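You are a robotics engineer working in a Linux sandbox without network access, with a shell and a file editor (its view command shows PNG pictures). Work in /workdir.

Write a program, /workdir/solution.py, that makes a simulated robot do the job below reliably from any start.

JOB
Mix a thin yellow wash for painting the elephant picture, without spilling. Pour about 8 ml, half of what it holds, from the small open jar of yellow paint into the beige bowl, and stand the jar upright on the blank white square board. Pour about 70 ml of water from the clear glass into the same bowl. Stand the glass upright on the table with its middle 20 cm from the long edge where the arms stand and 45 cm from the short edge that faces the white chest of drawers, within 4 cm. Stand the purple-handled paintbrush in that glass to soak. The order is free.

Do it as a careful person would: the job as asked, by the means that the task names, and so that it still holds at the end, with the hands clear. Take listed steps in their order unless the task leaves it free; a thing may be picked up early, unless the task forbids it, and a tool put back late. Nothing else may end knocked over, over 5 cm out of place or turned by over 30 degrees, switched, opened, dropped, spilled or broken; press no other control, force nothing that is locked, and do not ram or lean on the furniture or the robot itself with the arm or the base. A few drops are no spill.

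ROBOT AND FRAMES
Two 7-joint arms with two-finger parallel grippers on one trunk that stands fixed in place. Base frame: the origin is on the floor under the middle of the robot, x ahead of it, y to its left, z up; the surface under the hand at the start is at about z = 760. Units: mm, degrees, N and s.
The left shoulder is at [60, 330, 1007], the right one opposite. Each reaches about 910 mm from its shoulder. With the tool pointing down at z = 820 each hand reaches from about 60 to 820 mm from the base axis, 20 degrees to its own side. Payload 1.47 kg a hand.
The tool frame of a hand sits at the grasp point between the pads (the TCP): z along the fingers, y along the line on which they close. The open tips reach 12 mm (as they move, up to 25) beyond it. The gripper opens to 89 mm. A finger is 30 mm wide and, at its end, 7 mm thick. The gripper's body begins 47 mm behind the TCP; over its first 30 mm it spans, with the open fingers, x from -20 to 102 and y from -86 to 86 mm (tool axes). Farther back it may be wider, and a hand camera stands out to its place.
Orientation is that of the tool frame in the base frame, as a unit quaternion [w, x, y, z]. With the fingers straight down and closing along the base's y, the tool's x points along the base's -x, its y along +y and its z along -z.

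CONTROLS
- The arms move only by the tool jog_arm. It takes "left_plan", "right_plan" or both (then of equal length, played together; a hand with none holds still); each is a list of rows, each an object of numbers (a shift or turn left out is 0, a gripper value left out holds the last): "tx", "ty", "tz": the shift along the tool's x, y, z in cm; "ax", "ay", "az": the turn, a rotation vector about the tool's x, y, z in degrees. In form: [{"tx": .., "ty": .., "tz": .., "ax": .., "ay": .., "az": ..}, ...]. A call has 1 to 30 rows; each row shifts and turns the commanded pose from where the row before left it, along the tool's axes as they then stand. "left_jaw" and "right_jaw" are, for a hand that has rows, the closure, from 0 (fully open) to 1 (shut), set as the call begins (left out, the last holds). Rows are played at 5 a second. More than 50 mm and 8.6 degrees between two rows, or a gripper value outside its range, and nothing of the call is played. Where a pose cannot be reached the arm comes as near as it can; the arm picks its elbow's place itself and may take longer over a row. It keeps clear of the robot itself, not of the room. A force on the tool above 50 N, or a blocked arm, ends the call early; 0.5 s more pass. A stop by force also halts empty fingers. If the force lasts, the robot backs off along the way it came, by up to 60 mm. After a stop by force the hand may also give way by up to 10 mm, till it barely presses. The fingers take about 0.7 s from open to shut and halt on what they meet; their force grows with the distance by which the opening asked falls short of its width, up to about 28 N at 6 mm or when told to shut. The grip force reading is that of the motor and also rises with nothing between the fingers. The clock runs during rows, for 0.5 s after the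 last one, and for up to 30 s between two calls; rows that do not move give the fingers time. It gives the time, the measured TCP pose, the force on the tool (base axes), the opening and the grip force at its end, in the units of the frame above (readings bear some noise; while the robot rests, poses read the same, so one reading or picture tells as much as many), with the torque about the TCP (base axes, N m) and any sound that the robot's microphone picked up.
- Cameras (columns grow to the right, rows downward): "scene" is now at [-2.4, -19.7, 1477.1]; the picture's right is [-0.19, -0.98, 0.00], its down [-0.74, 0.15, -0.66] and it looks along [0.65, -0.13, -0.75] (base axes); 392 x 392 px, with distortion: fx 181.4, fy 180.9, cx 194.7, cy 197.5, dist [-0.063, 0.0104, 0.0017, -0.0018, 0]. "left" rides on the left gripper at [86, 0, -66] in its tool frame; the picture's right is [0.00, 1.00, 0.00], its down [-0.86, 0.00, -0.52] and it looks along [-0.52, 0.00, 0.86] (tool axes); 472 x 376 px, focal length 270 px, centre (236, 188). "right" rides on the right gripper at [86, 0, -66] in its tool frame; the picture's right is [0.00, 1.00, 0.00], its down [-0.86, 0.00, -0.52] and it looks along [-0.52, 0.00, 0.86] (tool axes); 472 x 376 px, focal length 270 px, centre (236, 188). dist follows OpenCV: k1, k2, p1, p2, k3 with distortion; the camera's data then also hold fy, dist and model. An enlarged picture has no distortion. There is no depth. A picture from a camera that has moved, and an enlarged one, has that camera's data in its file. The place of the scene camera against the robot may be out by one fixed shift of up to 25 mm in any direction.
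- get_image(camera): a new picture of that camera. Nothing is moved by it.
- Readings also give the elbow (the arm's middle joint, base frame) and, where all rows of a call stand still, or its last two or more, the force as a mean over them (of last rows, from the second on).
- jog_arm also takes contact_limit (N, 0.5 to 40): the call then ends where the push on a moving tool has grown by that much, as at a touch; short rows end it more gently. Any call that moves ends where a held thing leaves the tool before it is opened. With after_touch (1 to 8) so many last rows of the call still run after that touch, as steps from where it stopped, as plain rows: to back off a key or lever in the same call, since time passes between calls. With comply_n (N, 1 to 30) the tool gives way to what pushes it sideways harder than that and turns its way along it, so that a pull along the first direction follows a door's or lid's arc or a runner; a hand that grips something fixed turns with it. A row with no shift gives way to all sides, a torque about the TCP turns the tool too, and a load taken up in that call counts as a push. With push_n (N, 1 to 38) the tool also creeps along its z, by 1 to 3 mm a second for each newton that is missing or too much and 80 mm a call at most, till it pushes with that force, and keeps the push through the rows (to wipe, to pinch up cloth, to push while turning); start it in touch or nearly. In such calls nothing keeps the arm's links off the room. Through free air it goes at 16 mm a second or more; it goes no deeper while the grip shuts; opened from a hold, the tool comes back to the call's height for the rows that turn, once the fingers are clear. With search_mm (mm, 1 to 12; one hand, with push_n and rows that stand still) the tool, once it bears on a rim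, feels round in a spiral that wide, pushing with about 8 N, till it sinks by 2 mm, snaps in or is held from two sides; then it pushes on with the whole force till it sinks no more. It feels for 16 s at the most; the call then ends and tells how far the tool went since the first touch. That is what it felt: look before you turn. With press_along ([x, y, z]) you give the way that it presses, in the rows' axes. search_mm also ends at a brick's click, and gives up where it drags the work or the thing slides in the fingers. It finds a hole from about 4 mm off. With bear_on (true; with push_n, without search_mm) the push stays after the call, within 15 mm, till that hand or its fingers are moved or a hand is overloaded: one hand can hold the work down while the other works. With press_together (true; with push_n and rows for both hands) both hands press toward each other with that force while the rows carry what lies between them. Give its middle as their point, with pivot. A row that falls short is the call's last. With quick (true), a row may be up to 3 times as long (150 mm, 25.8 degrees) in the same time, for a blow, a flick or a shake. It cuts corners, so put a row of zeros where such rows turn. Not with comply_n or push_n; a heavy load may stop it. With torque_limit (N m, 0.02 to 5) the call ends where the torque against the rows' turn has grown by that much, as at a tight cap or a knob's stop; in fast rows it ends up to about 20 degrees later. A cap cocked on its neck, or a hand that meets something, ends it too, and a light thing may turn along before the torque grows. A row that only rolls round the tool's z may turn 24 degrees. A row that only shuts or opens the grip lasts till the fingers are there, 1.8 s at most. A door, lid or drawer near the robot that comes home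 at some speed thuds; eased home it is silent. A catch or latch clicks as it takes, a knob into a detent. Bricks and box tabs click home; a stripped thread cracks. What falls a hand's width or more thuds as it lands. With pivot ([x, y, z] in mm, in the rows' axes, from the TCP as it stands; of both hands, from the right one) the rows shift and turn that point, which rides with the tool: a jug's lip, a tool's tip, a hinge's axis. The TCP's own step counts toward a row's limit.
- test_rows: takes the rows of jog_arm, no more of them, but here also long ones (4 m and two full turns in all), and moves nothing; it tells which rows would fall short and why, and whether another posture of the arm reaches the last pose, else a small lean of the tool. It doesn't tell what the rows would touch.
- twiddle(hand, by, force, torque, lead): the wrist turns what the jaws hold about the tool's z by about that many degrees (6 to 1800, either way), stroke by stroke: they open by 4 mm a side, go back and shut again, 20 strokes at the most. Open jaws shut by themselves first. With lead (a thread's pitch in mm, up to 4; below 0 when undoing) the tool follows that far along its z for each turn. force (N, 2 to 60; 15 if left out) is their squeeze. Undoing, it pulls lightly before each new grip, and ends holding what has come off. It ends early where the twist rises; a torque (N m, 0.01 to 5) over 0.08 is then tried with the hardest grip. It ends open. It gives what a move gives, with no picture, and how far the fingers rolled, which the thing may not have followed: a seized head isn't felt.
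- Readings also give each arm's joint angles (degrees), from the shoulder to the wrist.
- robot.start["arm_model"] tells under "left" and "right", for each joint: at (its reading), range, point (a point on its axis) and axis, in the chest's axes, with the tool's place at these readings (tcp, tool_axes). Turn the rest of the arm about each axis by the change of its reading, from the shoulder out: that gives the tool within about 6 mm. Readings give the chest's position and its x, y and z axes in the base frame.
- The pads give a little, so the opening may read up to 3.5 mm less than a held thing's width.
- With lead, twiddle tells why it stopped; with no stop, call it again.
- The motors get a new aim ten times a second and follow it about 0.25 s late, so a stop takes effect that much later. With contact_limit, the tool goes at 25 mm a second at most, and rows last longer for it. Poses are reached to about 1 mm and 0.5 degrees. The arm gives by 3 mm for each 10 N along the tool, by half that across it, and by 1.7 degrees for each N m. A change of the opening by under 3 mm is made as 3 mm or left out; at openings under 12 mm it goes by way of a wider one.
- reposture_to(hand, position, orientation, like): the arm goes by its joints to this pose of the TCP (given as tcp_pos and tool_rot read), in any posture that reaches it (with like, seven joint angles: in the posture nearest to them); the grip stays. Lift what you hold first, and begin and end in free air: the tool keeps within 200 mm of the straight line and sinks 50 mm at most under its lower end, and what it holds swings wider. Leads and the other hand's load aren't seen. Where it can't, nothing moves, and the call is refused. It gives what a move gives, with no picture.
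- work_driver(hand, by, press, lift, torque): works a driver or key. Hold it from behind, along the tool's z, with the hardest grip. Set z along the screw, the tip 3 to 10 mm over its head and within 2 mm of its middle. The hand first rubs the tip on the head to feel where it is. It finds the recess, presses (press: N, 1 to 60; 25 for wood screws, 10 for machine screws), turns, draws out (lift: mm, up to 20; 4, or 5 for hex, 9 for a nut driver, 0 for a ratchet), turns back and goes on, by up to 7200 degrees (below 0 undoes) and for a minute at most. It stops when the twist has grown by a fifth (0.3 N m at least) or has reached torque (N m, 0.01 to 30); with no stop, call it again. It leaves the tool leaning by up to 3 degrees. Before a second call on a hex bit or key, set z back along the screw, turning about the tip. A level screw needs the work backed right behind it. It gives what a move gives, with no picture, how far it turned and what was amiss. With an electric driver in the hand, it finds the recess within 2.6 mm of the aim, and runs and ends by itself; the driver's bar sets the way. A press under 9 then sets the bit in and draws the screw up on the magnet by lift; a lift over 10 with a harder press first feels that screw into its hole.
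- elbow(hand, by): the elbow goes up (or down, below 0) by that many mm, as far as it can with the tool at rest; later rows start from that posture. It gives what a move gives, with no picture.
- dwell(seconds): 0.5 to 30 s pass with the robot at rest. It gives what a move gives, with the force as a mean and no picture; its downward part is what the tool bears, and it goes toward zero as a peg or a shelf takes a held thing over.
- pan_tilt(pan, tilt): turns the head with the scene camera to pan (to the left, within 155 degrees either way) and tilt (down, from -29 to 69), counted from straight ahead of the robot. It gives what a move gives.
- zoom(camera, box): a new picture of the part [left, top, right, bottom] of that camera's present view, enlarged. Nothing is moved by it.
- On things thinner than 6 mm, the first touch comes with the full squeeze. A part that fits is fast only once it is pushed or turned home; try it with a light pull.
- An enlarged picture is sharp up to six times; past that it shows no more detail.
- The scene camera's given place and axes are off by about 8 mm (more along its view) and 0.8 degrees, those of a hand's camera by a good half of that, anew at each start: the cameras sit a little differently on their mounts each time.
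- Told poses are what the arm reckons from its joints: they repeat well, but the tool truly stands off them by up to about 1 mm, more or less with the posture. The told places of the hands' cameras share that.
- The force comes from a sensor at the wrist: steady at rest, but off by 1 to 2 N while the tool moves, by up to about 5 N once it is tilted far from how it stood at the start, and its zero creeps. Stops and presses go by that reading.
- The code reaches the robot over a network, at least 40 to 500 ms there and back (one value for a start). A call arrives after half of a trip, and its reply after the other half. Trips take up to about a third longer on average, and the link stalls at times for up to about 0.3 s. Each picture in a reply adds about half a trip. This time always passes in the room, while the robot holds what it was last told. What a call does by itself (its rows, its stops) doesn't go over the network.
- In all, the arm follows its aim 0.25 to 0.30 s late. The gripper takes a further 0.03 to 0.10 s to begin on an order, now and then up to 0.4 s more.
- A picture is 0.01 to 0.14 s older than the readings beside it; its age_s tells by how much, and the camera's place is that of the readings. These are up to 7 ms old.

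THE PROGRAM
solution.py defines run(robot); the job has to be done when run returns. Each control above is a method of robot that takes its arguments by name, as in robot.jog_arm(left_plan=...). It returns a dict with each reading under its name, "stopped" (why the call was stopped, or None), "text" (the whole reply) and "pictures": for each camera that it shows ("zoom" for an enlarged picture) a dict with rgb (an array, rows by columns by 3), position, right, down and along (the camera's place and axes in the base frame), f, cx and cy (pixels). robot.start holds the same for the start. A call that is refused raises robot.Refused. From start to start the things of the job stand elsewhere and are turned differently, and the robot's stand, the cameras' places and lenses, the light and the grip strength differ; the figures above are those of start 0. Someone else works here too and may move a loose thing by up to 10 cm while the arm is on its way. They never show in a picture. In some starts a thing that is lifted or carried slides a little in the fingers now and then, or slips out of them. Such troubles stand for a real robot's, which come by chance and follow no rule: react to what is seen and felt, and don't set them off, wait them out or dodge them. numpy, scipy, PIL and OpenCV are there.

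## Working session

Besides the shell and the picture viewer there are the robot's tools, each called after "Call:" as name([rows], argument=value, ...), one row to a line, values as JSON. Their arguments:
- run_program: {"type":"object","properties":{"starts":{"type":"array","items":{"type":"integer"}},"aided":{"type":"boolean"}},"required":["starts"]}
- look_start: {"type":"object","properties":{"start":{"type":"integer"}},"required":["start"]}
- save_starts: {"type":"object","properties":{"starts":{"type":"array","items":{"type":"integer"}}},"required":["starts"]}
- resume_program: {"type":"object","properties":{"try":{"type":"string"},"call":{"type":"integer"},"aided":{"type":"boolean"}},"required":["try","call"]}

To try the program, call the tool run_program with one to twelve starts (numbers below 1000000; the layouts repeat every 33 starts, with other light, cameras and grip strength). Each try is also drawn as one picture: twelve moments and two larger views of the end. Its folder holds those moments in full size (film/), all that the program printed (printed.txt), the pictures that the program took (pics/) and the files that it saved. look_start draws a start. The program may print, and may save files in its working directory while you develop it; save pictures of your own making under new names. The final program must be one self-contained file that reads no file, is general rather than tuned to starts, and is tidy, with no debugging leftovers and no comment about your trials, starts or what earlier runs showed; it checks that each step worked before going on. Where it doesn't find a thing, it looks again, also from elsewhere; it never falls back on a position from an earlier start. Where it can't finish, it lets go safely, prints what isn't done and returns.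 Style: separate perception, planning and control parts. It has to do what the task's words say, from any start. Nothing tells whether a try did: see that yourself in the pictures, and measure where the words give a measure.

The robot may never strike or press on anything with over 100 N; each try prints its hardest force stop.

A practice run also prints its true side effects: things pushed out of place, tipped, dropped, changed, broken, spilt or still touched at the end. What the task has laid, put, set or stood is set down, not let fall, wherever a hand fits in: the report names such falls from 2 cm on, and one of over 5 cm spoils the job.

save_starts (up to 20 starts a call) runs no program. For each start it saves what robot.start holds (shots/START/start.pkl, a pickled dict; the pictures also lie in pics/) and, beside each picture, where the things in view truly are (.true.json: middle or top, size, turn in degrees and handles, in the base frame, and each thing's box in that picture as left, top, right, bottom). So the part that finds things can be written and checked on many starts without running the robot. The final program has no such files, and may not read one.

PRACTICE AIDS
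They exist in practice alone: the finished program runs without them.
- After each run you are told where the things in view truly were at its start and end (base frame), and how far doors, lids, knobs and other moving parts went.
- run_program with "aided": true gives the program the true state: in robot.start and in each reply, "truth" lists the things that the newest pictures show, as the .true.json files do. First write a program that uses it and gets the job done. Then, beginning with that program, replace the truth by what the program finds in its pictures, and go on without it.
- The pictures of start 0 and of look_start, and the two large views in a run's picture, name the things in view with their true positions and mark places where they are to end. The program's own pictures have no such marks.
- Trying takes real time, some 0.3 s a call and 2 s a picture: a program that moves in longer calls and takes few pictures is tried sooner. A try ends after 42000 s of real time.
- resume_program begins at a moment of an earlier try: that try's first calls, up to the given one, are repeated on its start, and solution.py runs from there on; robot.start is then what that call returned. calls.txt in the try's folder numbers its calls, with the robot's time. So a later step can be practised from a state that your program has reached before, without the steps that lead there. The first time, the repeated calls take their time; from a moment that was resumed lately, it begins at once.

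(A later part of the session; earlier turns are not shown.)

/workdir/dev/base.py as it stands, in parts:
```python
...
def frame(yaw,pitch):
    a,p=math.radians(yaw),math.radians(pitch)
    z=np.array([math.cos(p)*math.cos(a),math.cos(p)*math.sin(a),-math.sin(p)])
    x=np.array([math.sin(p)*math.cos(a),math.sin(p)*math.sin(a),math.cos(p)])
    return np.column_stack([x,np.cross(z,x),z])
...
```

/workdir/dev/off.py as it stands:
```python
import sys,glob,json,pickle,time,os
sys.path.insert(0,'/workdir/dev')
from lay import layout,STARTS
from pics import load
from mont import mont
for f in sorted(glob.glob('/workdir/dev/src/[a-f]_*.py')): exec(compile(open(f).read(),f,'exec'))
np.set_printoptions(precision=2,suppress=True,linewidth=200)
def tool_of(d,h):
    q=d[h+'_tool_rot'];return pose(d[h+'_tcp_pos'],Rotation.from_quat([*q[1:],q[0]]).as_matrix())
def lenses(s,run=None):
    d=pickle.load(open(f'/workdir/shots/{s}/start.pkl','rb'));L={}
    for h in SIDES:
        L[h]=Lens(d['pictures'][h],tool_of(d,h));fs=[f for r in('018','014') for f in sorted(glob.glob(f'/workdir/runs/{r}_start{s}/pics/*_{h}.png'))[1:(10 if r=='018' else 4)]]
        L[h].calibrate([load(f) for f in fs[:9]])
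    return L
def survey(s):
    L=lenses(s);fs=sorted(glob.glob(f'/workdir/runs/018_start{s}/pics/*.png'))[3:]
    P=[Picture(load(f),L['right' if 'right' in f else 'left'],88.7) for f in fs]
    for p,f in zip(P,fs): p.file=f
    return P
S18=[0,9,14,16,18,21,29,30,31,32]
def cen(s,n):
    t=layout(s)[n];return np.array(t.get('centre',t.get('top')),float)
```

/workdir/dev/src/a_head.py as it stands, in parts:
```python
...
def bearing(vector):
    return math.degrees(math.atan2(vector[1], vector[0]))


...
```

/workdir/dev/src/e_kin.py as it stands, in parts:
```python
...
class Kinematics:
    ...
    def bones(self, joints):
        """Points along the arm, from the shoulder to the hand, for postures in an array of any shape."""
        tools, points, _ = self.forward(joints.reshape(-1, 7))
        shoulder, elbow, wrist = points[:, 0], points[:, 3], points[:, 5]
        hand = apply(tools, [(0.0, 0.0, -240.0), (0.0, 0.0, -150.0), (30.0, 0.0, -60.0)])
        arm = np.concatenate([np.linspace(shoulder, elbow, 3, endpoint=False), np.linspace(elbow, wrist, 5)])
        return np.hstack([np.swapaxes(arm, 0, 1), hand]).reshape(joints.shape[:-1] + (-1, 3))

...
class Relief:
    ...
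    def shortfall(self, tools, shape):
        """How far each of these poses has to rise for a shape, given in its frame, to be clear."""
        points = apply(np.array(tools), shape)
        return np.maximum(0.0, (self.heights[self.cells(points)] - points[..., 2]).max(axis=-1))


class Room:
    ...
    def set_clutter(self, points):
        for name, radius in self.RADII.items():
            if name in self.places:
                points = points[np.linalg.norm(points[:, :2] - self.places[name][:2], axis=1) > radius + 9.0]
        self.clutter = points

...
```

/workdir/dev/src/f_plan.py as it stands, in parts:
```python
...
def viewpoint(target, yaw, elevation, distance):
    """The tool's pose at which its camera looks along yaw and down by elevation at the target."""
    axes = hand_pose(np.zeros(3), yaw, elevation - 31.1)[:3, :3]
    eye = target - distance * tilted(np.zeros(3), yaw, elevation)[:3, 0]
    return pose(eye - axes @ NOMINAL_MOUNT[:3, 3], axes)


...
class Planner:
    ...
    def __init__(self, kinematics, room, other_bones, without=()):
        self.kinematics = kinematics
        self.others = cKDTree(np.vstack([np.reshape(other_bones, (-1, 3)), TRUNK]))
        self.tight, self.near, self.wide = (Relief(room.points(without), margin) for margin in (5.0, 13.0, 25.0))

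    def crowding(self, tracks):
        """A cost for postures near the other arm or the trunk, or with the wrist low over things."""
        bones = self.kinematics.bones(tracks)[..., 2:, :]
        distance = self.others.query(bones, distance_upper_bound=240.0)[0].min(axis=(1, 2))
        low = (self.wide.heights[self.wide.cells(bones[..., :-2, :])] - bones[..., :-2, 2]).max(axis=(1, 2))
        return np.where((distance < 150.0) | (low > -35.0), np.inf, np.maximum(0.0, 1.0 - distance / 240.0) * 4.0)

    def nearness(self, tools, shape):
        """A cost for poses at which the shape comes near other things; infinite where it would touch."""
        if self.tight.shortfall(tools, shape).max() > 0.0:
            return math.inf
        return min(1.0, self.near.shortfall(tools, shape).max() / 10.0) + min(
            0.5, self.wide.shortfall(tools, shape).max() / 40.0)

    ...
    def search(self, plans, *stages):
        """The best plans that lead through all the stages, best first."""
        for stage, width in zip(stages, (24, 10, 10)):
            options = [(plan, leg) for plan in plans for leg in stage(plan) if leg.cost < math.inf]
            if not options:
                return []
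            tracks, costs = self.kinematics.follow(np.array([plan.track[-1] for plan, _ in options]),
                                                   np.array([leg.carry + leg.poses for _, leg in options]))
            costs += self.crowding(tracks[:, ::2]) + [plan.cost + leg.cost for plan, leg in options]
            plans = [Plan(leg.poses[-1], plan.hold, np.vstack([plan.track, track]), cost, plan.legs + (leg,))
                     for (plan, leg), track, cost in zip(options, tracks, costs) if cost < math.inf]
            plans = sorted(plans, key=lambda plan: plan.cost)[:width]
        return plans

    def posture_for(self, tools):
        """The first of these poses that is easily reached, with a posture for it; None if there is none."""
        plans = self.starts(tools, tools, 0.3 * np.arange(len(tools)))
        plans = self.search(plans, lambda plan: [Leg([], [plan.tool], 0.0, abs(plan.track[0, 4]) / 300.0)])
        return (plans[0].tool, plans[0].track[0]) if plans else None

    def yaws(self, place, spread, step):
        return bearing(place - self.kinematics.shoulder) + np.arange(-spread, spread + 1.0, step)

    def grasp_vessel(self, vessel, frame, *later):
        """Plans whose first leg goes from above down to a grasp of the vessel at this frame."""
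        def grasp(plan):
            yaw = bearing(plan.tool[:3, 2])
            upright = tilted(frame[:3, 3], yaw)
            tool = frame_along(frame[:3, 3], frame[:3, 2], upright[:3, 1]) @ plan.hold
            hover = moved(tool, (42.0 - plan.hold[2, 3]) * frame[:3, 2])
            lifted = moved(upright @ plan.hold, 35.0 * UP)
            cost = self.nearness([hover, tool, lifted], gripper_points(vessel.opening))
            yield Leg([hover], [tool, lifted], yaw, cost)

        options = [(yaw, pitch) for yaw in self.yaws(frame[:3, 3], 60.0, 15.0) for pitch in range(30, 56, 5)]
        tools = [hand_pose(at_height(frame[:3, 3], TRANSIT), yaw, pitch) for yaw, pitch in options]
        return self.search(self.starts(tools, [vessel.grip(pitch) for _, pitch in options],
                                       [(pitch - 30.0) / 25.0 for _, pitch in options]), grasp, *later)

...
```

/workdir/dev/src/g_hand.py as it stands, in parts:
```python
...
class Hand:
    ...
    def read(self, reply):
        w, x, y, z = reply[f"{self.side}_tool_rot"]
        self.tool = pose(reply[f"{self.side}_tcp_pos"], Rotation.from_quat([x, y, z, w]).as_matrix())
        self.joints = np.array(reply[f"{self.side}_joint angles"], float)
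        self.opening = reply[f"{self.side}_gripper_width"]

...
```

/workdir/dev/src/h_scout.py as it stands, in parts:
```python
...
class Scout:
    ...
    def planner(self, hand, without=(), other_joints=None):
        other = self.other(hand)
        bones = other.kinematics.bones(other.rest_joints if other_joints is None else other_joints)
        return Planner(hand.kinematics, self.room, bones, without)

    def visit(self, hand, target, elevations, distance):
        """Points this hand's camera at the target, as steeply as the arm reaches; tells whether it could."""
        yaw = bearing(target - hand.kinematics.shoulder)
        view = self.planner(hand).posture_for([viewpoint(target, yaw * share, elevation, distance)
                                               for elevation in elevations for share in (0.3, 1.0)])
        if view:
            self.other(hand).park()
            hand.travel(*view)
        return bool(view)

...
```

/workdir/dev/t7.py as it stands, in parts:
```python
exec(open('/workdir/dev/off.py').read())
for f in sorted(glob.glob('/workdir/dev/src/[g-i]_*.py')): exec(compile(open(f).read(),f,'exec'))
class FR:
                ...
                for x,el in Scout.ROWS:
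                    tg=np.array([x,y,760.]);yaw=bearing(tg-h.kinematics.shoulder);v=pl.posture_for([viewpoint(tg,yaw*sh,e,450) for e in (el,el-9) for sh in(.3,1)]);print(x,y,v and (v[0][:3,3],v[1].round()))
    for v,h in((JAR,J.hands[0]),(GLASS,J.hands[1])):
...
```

View /workdir/dev/v.png

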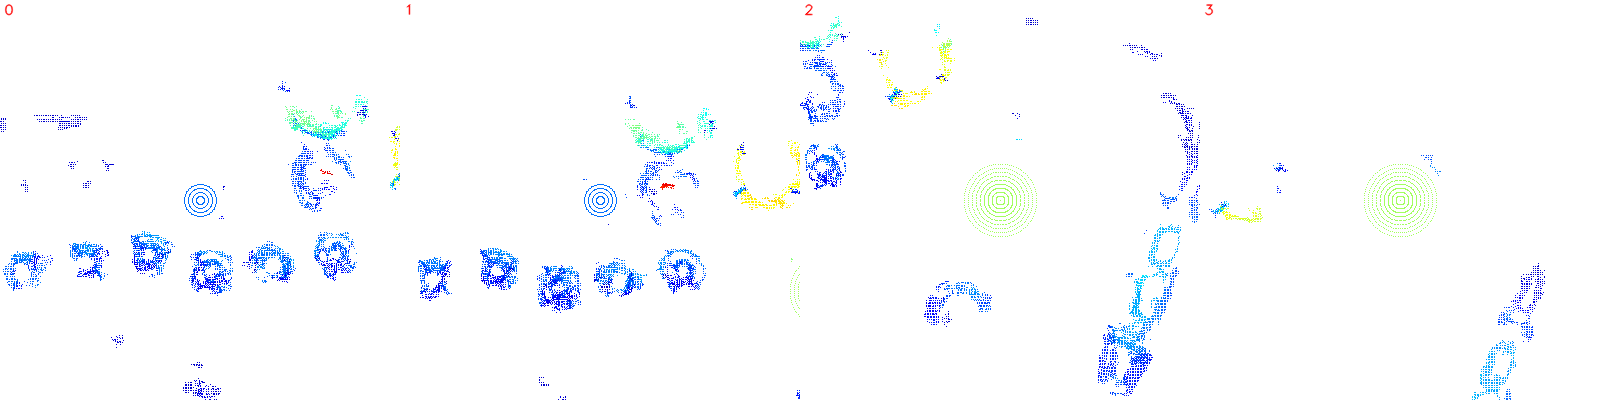

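```bash
cd /workdir; python3 - <<'E'
def sub(f,a,b):
    p='/workdir/dev/src/'+f;s=open(p).read();assert a in s,(f,a);open(p,'w').write(s.replace(a,b))
sub('e_kin.py','''                points = points[np.linalg.norm(points[:, :2] - self.places[name][:2], axis=1) > radius + 9.0]''',
'''                offsets = points - self.places[name]
                points = points[(np.linalg.norm(offsets[:, :2], axis=1) > radius + 15.0) | (offsets[:, 2] > 15.0)]''')
sub('f_plan.py','(5.0, 13.0, 25.0)','(4.0, 12.0, 24.0)')
sub('f_plan.py','(24, 10, 10)','(80, 16, 10)')
sub('f_plan.py','''        return np.where((distance < 150.0) | (low > -35.0), np.inf, np.maximum(0.0, 1.0 - distance / 240.0) * 4.0)''',
'''        behind = np.maximum(0.0, -bones[..., 0].min(axis=(1, 2))) / 100.0
        return np.where((distance < 150.0) | (low > -35.0), np.inf, np.maximum(0.0, 4.0 - distance / 60.0) + behind)''')
sub('f_plan.py','with the wrist low over things.','with the wrist low over things or the elbow far back.')
sub('f_plan.py','''        if self.tight.shortfall(tools, shape).max() > 0.0:
            return math.inf
        return min(1.0, self.near.shortfall(tools, shape).max() / 10.0) + min(
            0.5, self.wide.shortfall(tools, shape).max() / 40.0)''','''        tight, near, wide = (relief.shortfall(tools, shape).max() for relief in (self.tight, self.near, self.wide))
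        return math.inf if tight > 8.0 else tight + min(1.5, near / 10.0) + min(0.5, wide / 40.0)''')
sub('f_plan.py','self.yaws(frame[:3, 3], 60.0, 15.0)','self.yaws(frame[:3, 3], 60.0, 10.0)')
sub('h_scout.py','''        yaw = bearing(target - hand.kinematics.shoulder)
        view = self.planner(hand).posture_for([viewpoint(target, yaw * share, elevation, distance)
                                               for elevation in elevations for share in (0.3, 1.0)])''',
'''        yaw = bearing(target - hand.kinematics.shoulder)
        view = self.planner(hand).posture_for([viewpoint(target, yaw + turn, elevation, distance)
                                               for elevation in elevations for turn in (0.0, 90.0, -90.0, 180.0)])''')
sub('f_plan.py','0.3 * np.arange(len(tools)))\n        plans = self.search','0.15 * np.arange(len(tools)))\n        plans = self.search')
E
sed -i 's/viewpoint(tg,yaw\*sh,e,450) for e in (el,el-9) for sh in(.3,1)/viewpoint(tg,yaw+sh,e,450) for e in (el,el-9) for sh in(0,90,-90,180)/' dev/t7.py
python3 dev/t7.py $(seq 0 10) $(seq 12 32)
```

```text
[143, 107, 86, 66, 58, 48, 32] 129.11659298338333 73.50227540331095 61.736648804424725
[array([-62.7 , -39.69,   0.  , 135.28,  27.88,  71.78, -68.59]), array([-62.63, -39.68,   0.  , 135.29,  27.88,  71.75, -68.55])]
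290.0 330.0 (array([ 290.  ,  290.19, 1109.49]), array([ 38., -36.,   0., 128., -25., 107., 124.]))
530.0 330.0 (array([ 530.  ,  290.19, 1109.49]), array([ 53.,   5., -35.,  92., -26.,  93., 108.]))
830.0 330.0 (array([ 695.4 ,  330.  , 1084.98]), array([ -0.,   3.,   0., 117.,   0.,  14.,  -0.]))
290.0 0.0 (array([ 322.65,  -22.77, 1109.49]), array([  71.,  -10.,  -35.,  106.,   24.,   92., -109.]))
530.0 0.0 (array([ 497.42,  -22.87, 1109.49]), array([ 35., -12.,   0., 118.,  -0.,  42.,   0.]))
830.0 0.0 (array([ 706.28,  -53.01, 1084.98]), array([ 23.,  15.,   0., 100.,  -0.,  17.,   0.]))
290.0 -330.0 (array([ 290.  , -369.81, 1109.49]), array([ -38.,  -36.,    0.,  128.,   25.,  107., -124.]))
530.0 -330.0 (array([ 530.  , -369.81, 1109.49]), array([ -53.,    5.,   35.,   92.,   26.,   93., -108.]))
830.0 -330.0 (array([ 695.4 , -330.  , 1084.98]), array([  0.,   3.,   0., 117.,  -0.,  14.,   0.]))
0 jar cost 2.7 pitch 30 yaws [-55, -114, -94] legs [0.0, 0.5, 0.0] h [840, 859, 859] q6 36 3.5s
0 glass cost 2.3 pitch 30 yaws [45, 136, 96] legs [0.4, 1.0, 0.0] h [887, 876, 874] q6 28 3.2s
1 jar cost 3.3 pitch 30 yaws [-63, -116, -136] legs [0.0, 0.5, 0.0] h [840, 859, 859] q6 31 3.9s
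1 glass cost 1.9 pitch 30 yaws [56, 122, 102] legs [0.0, 1.0, 0.0] h [887, 874, 874] q6 42 3.2s
2 jar cost 1.9 pitch 30 yaws [-63, -121, -121] legs [0.0, 0.5, 0.0] h [840, 859, 859] q6 40 3.4s
2 glass cost 1.9 pitch 30 yaws [44, 127, 107] legs [0.0, 1.0, 0.0] h [887, 874, 874] q6 36 3.3s
3 jar cost 3.8 pitch 30 yaws [-66, -115, -95] legs [0.0, 0.5, 0.0] h [840, 859, 859] q6 32 3.6s
3 glass cost 1.9 pitch 30 yaws [55, 117, 97] legs [0.0, 1.0, 0.0] h [887, 874, 874] q6 42 3.0s
4 jar cost 3.0 pitch 30 yaws [-69, -96, -136] legs [0.0, 0.5, 0.0] h [840, 859, 859] q6 24 3.4s
4 glass cost 1.9 pitch 30 yaws [43, 129, 109] legs [0.0, 1.0, 0.0] h [887, 874, 874] q6 36 3.1s
5 jar cost 2.0 pitch 30 yaws [-55, -121, -81] legs [0.0, 0.5, 0.0] h [840, 859, 859] q6 39 4.1s
5 glass cost 1.7 pitch 30 yaws [50, 132, 132] legs [0.0, 1.0, 0.0] h [887, 874, 874] q6 37 3.3s
6 jar cost 2.1 pitch 30 yaws [-70, -109, -89] legs [0.0, 0.5, 0.0] h [840, 859, 859] q6 33 3.7s
6 glass cost 1.9 pitch 30 yaws [69, 129, 109] legs [0.0, 1.0, 0.0] h [887, 874, 874] q6 44 3.4s
7 jar cost 3.0 pitch 35 yaws [-40, -105, -85] legs [0.0, 0.6, 0.0] h [840, 860, 860] q6 38 3.5s
7 glass cost 1.7 pitch 30 yaws [50, 138, 118] legs [0.0, 1.0, 0.0] h [887, 874, 874] q6 37 3.3s
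8 jar cost 2.0 pitch 30 yaws [-52, -106, -86] legs [0.0, 0.5, 0.0] h [840, 859, 859] q6 32 3.7s
8 glass cost 1.6 pitch 30 yaws [63, 128, 108] legs [0.0, 1.0, 0.0] h [887, 874, 874] q6 44 3.2s
9 jar cost 8.5 pitch 50 yaws [-18, 65, 85] legs [1.5, 1.3, 0.0] h [840, 864, 862] q6 19 1.5s
9 glass cost 1.9 pitch 30 yaws [67, 124, 104] legs [0.0, 1.0, 0.0] h [887, 874, 874] q6 42 2.6s
10 jar cost 2.0 pitch 30 yaws [-51, -108, -68] legs [0.0, 0.5, 0.0] h [840, 859, 859] q6 33 3.6s
10 glass cost 1.6 pitch 30 yaws [58, 128, 108] legs [0.0, 1.0, 0.0] h [887, 874, 874] q6 44 3.2s
12 jar cost 2.8 pitch 30 yaws [-56, -108, -128] legs [0.0, 0.5, 0.0] h [840, 859, 859] q6 30 3.7s
12 glass cost 1.7 pitch 30 yaws [61, 119, 99] legs [0.0, 1.0, 0.0] h [887, 874, 874] q6 44 3.1s
13 jar cost 2.4 pitch 30 yaws [-69, -105, -105] legs [0.0, 0.5, 0.0] h [840, 859, 859] q6 33 3.5s
13 glass cost 1.9 pitch 30 yaws [70, 120, 100] legs [0.0, 1.0, 0.0] h [887, 874, 874] q6 45 3.1s
14 jar cost 1.9 pitch 30 yaws [-49, -100, -100] legs [0.0, 0.5, 0.0] h [840, 859, 859] q6 35 3.6s
14 glass cost 3.9 pitch 30 yaws [25, 133, 113] legs [0.0, 1.0, 0.0] h [887, 874, 874] q6 13 1.8s
15 jar NONE 3.2s
15 glass cost 2.6 pitch 30 yaws [70, 140, 100] legs [0.0, 1.0, 0.0] h [887, 874, 874] q6 38 3.2s
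16 jar cost 4.5 pitch 30 yaws [-60, -91, -71] legs [0.0, 0.9, 0.0] h [840, 874, 886] q6 31 2.7s
16 glass cost 2.3 pitch 30 yaws [72, 138, 118] legs [0.5, 1.0, 0.0] h [887, 874, 874] q6 44 2.7s
17 jar cost 2.8 pitch 35 yaws [-61, -109, -69] legs [0.0, 0.6, 0.0] h [840, 860, 860] q6 35 3.9s
17 glass cost 1.7 pitch 30 yaws [58, 133, 93] legs [0.0, 1.0, 0.0] h [887, 874, 874] q6 44 3.3s
18 jar cost 2.0 pitch 30 yaws [-79, -108, -88] legs [0.0, 0.5, 0.0] h [840, 859, 859] q6 33 3.5s
18 glass cost 3.5 pitch 55 yaws [-7, 128, 88] legs [0.1, 1.0, 0.0] h [887, 880, 880] q6 20 3.1s
19 jar cost 3.2 pitch 30 yaws [-71, -117, -97] legs [0.0, 0.5, 0.0] h [840, 859, 859] q6 32 3.3s
19 glass cost 1.9 pitch 30 yaws [43, 125, 105] legs [0.0, 1.0, 0.0] h [887, 874, 874] q6 36 3.2s
20 jar cost 7.4 pitch 35 yaws [8, -155, -155] legs [0.0, 0.6, 0.0] h [840, 860, 860] q6 0 3.0s
20 glass cost 1.7 pitch 30 yaws [60, 112, 92] legs [0.0, 1.0, 0.0] h [887, 874, 874] q6 42 3.0s
21 jar cost 5.5 pitch 30 yaws [7, -133, -133] legs [0.0, 0.5, 0.0] h [840, 859, 859] q6 2 3.4s
21 glass cost 1.7 pitch 30 yaws [48, 105, 85] legs [0.0, 1.0, 0.0] h [887, 874, 874] q6 43 3.1s
22 jar NONE 3.0s
22 glass cost 2.7 pitch 30 yaws [64, 141, 81] legs [0.0, 1.0, 0.0] h [887, 874, 874] q6 38 3.2s
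23 jar cost 3.0 pitch 35 yaws [-69, -107, -87] legs [0.0, 0.6, 0.0] h [840, 860, 860] q6 37 3.8s
23 glass cost 1.7 pitch 30 yaws [74, 137, 117] legs [0.0, 1.0, 0.0] h [887, 874, 874] q6 45 3.3s
24 jar cost 2.7 pitch 30 yaws [-89, -107, -107] legs [0.0, 0.5, 0.0] h [840, 859, 859] q6 33 3.6s
24 glass cost 1.9 pitch 30 yaws [67, 121, 101] legs [0.0, 1.0, 0.0] h [887, 874, 874] q6 44 3.3s
25 jar cost 2.0 pitch 30 yaws [-61, -104, -84] legs [0.0, 0.5, 0.0] h [840, 859, 859] q6 39 3.6s
25 glass cost 1.9 pitch 30 yaws [60, 114, 114] legs [0.0, 1.0, 0.0] h [887, 874, 874] q6 45 3.4s
26 jar cost 2.7 pitch 30 yaws [-64, -113, -113] legs [0.0, 0.5, 0.0] h [840, 859, 859] q6 32 3.8s
26 glass cost 1.7 pitch 30 yaws [52, 125, 85] legs [0.0, 1.0, 0.0] h [887, 874, 874] q6 43 3.4s
27 jar cost 2.2 pitch 35 yaws [-75, -111, -71] legs [0.0, 0.6, 0.0] h [840, 860, 860] q6 39 3.8s
27 glass cost 1.8 pitch 30 yaws [59, 115, 115] legs [0.0, 1.0, 0.0] h [887, 874, 874] q6 37 3.3s
28 jar cost 2.9 pitch 30 yaws [-53, -114, -94] legs [0.0, 0.5, 0.0] h [840, 859, 859] q6 32 3.8s
28 glass cost 1.8 pitch 30 yaws [65, 123, 103] legs [0.0, 1.0, 0.0] h [887, 874, 874] q6 42 3.3s
29 jar cost 6.8 pitch 40 yaws [-21, -120, -100] legs [2.0, 0.6, 0.0] h [840, 861, 861] q6 8 2.3s
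29 glass cost 2.0 pitch 35 yaws [70, 116, 96] legs [0.0, 1.0, 0.0] h [887, 877, 877] q6 40 3.2s
30 jar cost 2.4 pitch 30 yaws [-74, -119, -79] legs [0.0, 0.5, 0.0] h [840, 859, 859] q6 34 3.8s
30 glass cost 1.9 pitch 30 yaws [45, 120, 100] legs [0.1, 1.0, 0.0] h [887, 874, 875] q6 24 3.2s
31 jar cost 2.5 pitch 35 yaws [-73, -105, -65] legs [0.0, 0.6, 0.0] h [840, 860, 860] q6 35 3.3s
31 glass cost 1.8 pitch 30 yaws [45, 131, 111] legs [0.0, 1.0, 0.0] h [887, 878, 874] q6 25 3.1s
32 jar NONE 3.0s
32 glass cost 3.8 pitch 30 yaws [58, 131, 71] legs [0.0, 1.0, 0.0] h [887, 874, 920] q6 41 3.4s
```

```bash
cd /workdir; ls; wc -l dev/src/*; cat dev/src/a_head.py dev/src/b_camera.py
```

```text
dev
pics
runs
shots
solution.py
start0
  121 dev/src/a_head.py
  140 dev/src/b_camera.py
  238 dev/src/c_find.py
  102 dev/src/d_fit.py
  161 dev/src/e_kin.py
  254 dev/src/f_plan.py
  141 dev/src/g_hand.py
  146 dev/src/h_scout.py
  263 dev/src/i_job.py
 1566 total
"""Mixes a thin yellow wash: paint and water go into the bowl, the jar onto the board,
the glass to its place on the table and the brush into the glass.

Units are mm, degrees, N, s and ml. Poses are 4 x 4 matrices in the robot's base frame.
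"""
import math
from dataclasses import dataclass
from functools import lru_cache, partial

import cv2
import numpy as np
from scipy import ndimage
from scipy.optimize import brentq, least_squares
from scipy.spatial import cKDTree
from scipy.spatial.transform import Rotation

TABLE = 760.0
UP = np.array([0.0, 0.0, 1.0])
SIDES = ("left", "right")


# ----------------------------------------------------------------------------------------
# Geometry
# ----------------------------------------------------------------------------------------

def unit(vector):
    vector = np.asarray(vector, float)
    return vector / np.linalg.norm(vector, axis=-1, keepdims=True)


def wrap(angle):
    return (angle + 180.0) % 360.0 - 180.0


def heading(yaw):
    return np.array([math.cos(math.radians(yaw)), math.sin(math.radians(yaw)), 0.0])


def bearing(vector):
    return math.degrees(math.atan2(vector[1], vector[0]))


def lean(axis):
    """Angle between an axis and the vertical."""
    return math.degrees(math.acos(np.clip(unit(axis)[2], -1.0, 1.0)))


def apart(a, b):
    """Distance between two places as seen from above."""
    return float(np.hypot(a[0] - b[0], a[1] - b[1]))


def at_height(place, z):
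    return np.array([place[0], place[1], z], float)


def pose(position=(0.0, 0.0, 0.0), axes=np.eye(3)):
    matrix = np.eye(4)
    matrix[:3, :3] = axes
    matrix[:3, 3] = position
    return matrix


def rotation(vector):
    return Rotation.from_rotvec(vector, degrees=True).as_matrix()


def rotation_vector(axes):
    return Rotation.from_matrix(axes).as_rotvec(degrees=True)


def tilted(position, yaw, tilt=0.0):
    """A frame whose x points along yaw and whose z is tipped that way from the vertical."""
    a, t = math.radians(yaw), math.radians(tilt)
    ca, sa, ct, st = math.cos(a), math.sin(a), math.cos(t), math.sin(t)
    return pose(position, [[ca * ct, -sa, ca * st], [sa * ct, ca, sa * st], [-st, 0.0, ct]])


def hand_pose(position, yaw, pitch):
    """A tool pose with the fingers along yaw, pitch below the level, and the camera on top."""
    return tilted(position, yaw, pitch) @ pose(axes=[[0, 0, 1], [0, -1, 0], [1, 0, 0]])


def frame_along(position, z_axis, y_hint):
    z_axis = unit(z_axis)
    x_axis = unit(np.cross(y_hint, z_axis))
    return pose(position, np.column_stack([x_axis, np.cross(z_axis, x_axis), z_axis]))


def moved(matrix, shift):
    return pose(matrix[:3, 3] + shift, matrix[:3, :3])


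def apply(matrix, points):
    return np.asarray(points, float) @ np.swapaxes(matrix[..., :3, :3], -1, -2) + (
        matrix[..., None, :3, 3] if matrix.ndim > 2 else matrix[:3, 3])


def gap(a, b):
    """Distance and angle between two poses, or between two stacks of poses."""
    cosine = (np.sum(a[..., :3, :3] * b[..., :3, :3], axis=(-1, -2)) - 1.0) / 2.0
    return (np.linalg.norm(a[..., :3, 3] - b[..., :3, 3], axis=-1),
            np.degrees(np.arccos(np.clip(cosine, -1.0, 1.0))))


def between(a, b, shares):
    """Poses at these shares of the straight way from a to b; a and b may be stacks."""
    turn = rotation_vector(np.swapaxes(a[..., :3, :3], -1, -2) @ b[..., :3, :3])
    poses = np.array([a] * len(shares))
    for matrix, share in zip(poses, shares):
        matrix[..., :3, :3] = a[..., :3, :3] @ rotation(turn * share)
        matrix[..., :3, 3] += (b[..., :3, 3] - a[..., :3, 3]) * share
    return poses


def circle(centre, axis, radius, count=72):
    angles = np.linspace(0.0, 2.0 * math.pi, count, endpoint=False)
    flat = np.column_stack([np.cos(angles), np.sin(angles), np.zeros(count)])
    hint = (0.0, 1.0, 0.0) if abs(unit(axis)[1]) < 0.9 else (1.0, 0.0, 0.0)
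    return apply(frame_along(centre, axis, hint), radius * flat)

# ----------------------------------------------------------------------------------------
# Perception: cameras
# ----------------------------------------------------------------------------------------

NOMINAL_MOUNT = pose((86.0, 0.0, -65.5), unit([[0, 1, 0], [-0.856, 0, -0.517], [-0.517, 0, 0.856]]).T)
FULL_OPENING = 89.0


def camera_frame(raw):
    axes = np.column_stack([raw["right"], raw["down"], raw["along"]])
    return pose(raw["position"], Rotation.from_matrix(axes).as_matrix())


def sample(image, pixels):
    """Interpolated image values at these pixels; NaN outside the image."""
    pixels = np.asarray(pixels, np.float32)
    flat = np.nan_to_num(pixels.reshape(-1, 2), nan=-9.0).clip(-9.0, 9999.0)
    grid = np.resize(flat, (len(flat) // 1024 + 1, 1024, 2))
    values = cv2.remap(image, grid, None, cv2.INTER_LINEAR, borderValue=(math.nan,) * 4)
    return values.reshape((-1,) + image.shape[2:])[:len(flat)].reshape(pixels.shape[:-1] + image.shape[2:])


def fingertip(opening):
    """How far the fingertips reach beyond the TCP."""
    return float(np.interp(opening, [0.0, 22.0, 32.0, 50.0, 70.0, 89.0], [25.3, 25.0, 24.0, 22.0, 18.0, 12.0]))


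class Lens:
    """A hand camera: where it truly sits on its gripper, and what it takes for white."""

    def __init__(self, raw, tool):
        self.bias = raw["position"] - (tool @ NOMINAL_MOUNT)[:3, 3]
        self.mount = NOMINAL_MOUNT
        self.focal = raw["f"]
        self.size = np.array(raw["rgb"].shape[1::-1], float)
        self.centre = np.array([raw["cx"], raw["cy"]]) - 0.5
        self.white = np.ones(3, np.float32)

    def pixels(self, mount, points):
        local = apply(np.linalg.inv(mount), points)
        return self.centre + self.focal * local[..., :2] / local[..., 2:]

    def finger_edges(self, mount):
        """Pixels on the outline of the open fingers, and the outward direction at each."""
        places, normals = [], []
        for side in (-1.0, 1.0):
            for start, end, inside, count in (
                    ((-10.0, 44.2, 11.67), (10.0, 44.2, 11.67), (0.0, 44.2, 0.0), 10),
                    ((-14.23, 44.2, 5.0), (-14.23, 44.2, -17.0), (0.0, 44.2, 0.0), 10),
                    ((16.22, 50.78, 7.0), (16.22, 50.78, -2.0), (16.22, 44.2, 0.0), 6),
                    ((16.22, 47.28, 10.3), (16.22, 49.58, 10.3), (16.22, 44.2, 0.0), 3)):
                points = np.vstack([np.linspace(start, end, count), inside]) * (1.0, side, 1.0)
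                pixels = self.pixels(mount, points)
                normal = unit(pixels[-2] - pixels[0])[::-1] * (1.0, -1.0)
                places.append(pixels[:-1])
                normals.append(np.tile(normal * np.sign(normal @ (pixels[0] - pixels[-1])), (count, 1)))
        return np.vstack(places), np.vstack(normals)

    def calibrate(self, raws):
        """Fits the mount to the dark, open fingers and the white point to the brightest pale areas."""
        stack = np.array([raw["rgb"] for raw in raws], np.float32)
        colours = stack[:, ::4, ::4].reshape(-1, 3)
        colours = colours[(colours.max(axis=1) < 245) & (colours.min(axis=1) > 0.75 * colours.max(axis=1))]
        white = np.median(colours[colours.min(axis=1) >= np.percentile(colours.min(axis=1), 50)], axis=0)
        self.white = (white / white.mean()).astype(np.float32)
        brightest = stack.max(axis=(0, 3))

        def mount_for(offset):
            return NOMINAL_MOUNT @ pose(offset[:3], rotation(offset[3:]))

        background = (cv2.GaussianBlur(brightest, (0, 0), 1.0) > 70).astype(np.float32)
        steps = np.arange(-30.0, 31.0, 1.5)
        shifts = np.stack(np.meshgrid(steps, steps), axis=-1).reshape(-1, 1, 2)
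        trials = []
        for depth in np.arange(-15.0, 15.1, 1.5):
            places, normals = self.finger_edges(mount_for([0, 0, depth, 0, 0, 0]))
            scores = np.nansum(sample(background, places + 2.5 * normals + shifts)
                               - sample(background, places - 2.5 * normals + shifts), axis=1)
            trials.append((scores.max(), *(-0.4 * shifts[scores.argmax(), 0]), depth))
        offset = np.r_[max(trials)[1:], 0.0, 0.0, 0.0]
        for reach in (6.0, 4.0, 3.0):
            places, normals = self.finger_edges(mount_for(offset))
            profiles = sample(brightest, places[:, None] + np.arange(-reach, reach + 0.1, 0.25)[:, None] * normals[:, None])
            dark, light = np.median(profiles[:, :4], axis=1), np.median(profiles[:, -4:], axis=1)
            shares = np.clip((profiles - dark[:, None]) / np.maximum(light - dark, 1.0)[:, None], 0.0, 1.0)
            edges = places + normals * (reach - 0.25 * (shares.sum(axis=1, keepdims=True) - 0.5))
            good = light - dark > 35
            if good.sum() < 30:
                return

            def misfit(trial):
                across = np.sum((self.finger_edges(mount_for(trial))[0] - edges) * normals, axis=1)
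                return np.r_[across[good] / 0.25, trial[:3] / 4.0, trial[3:] / 0.35]

            offset = least_squares(misfit, offset, loss="soft_l1").x
        self.mount = mount_for(offset)


class Picture:
    """A hand camera's picture, in colour measures that hold under any light; the fingers are NaN."""

    def __init__(self, raw, lens, opening):
        self.tool = moved(camera_frame(raw), -lens.bias) @ np.linalg.inv(NOMINAL_MOUNT)
        self.frame = self.tool @ lens.mount
        self.eye = self.frame[:3, 3]
        self.focal = raw["f"]
        self.centre = np.array([raw["cx"], raw["cy"]]) - 0.5
        logs = np.log(raw["rgb"].astype(np.float32) / lens.white + 12.0)
        fingers = np.zeros(logs.shape[:2], np.uint8)
        for side in (-1.0, 1.0):
            corners = [(x, side * (opening / 2.0 + y), z) for x in (-16.0, 17.0) for y, z in (
                (-1.0, fingertip(opening) + 1.0), (9.0, fingertip(opening) + 1.0), (-1.0, -35.0), (40.0, -35.0))]
            outline = self.project(apply(self.tool, corners)).clip(-20000, 20000)
            cv2.fillConvexPoly(fingers, cv2.convexHull(outline.astype(np.int32)), 1)
        logs[fingers > 0] = np.nan
        red, green, blue = cv2.split(logs)
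        self.light = (red + green + blue) / 3.0
        self.redness = red - green
        self.yellowness = (red + green) / 2.0 - blue
        self.colour = cv2.merge([self.light, self.redness, self.yellowness])

    def project(self, points):
        local = apply(np.linalg.inv(self.frame), np.reshape(points, (-1, 3))).reshape(np.shape(points))
        return self.centre + self.focal * local[..., :2] / np.maximum(local[..., 2:], 1e-3)

    def rays(self, pixels):
        flat = (np.asarray(pixels, float) - self.centre) / self.focal
        return np.concatenate([flat, np.ones_like(flat[..., :1])], axis=-1) @ self.frame[:3, :3].T

    def on_plane(self, pixels, point, normal=UP):
        rays = self.rays(pixels)
        return self.eye + rays * (((point - self.eye) @ normal) / (rays @ normal))[..., None]

    def at(self, image, points):
        return sample(image, self.project(points))

    def grain(self, point):
        """The size of a pixel at this point."""
        return float(np.linalg.norm(point - self.eye) / self.focal)
```

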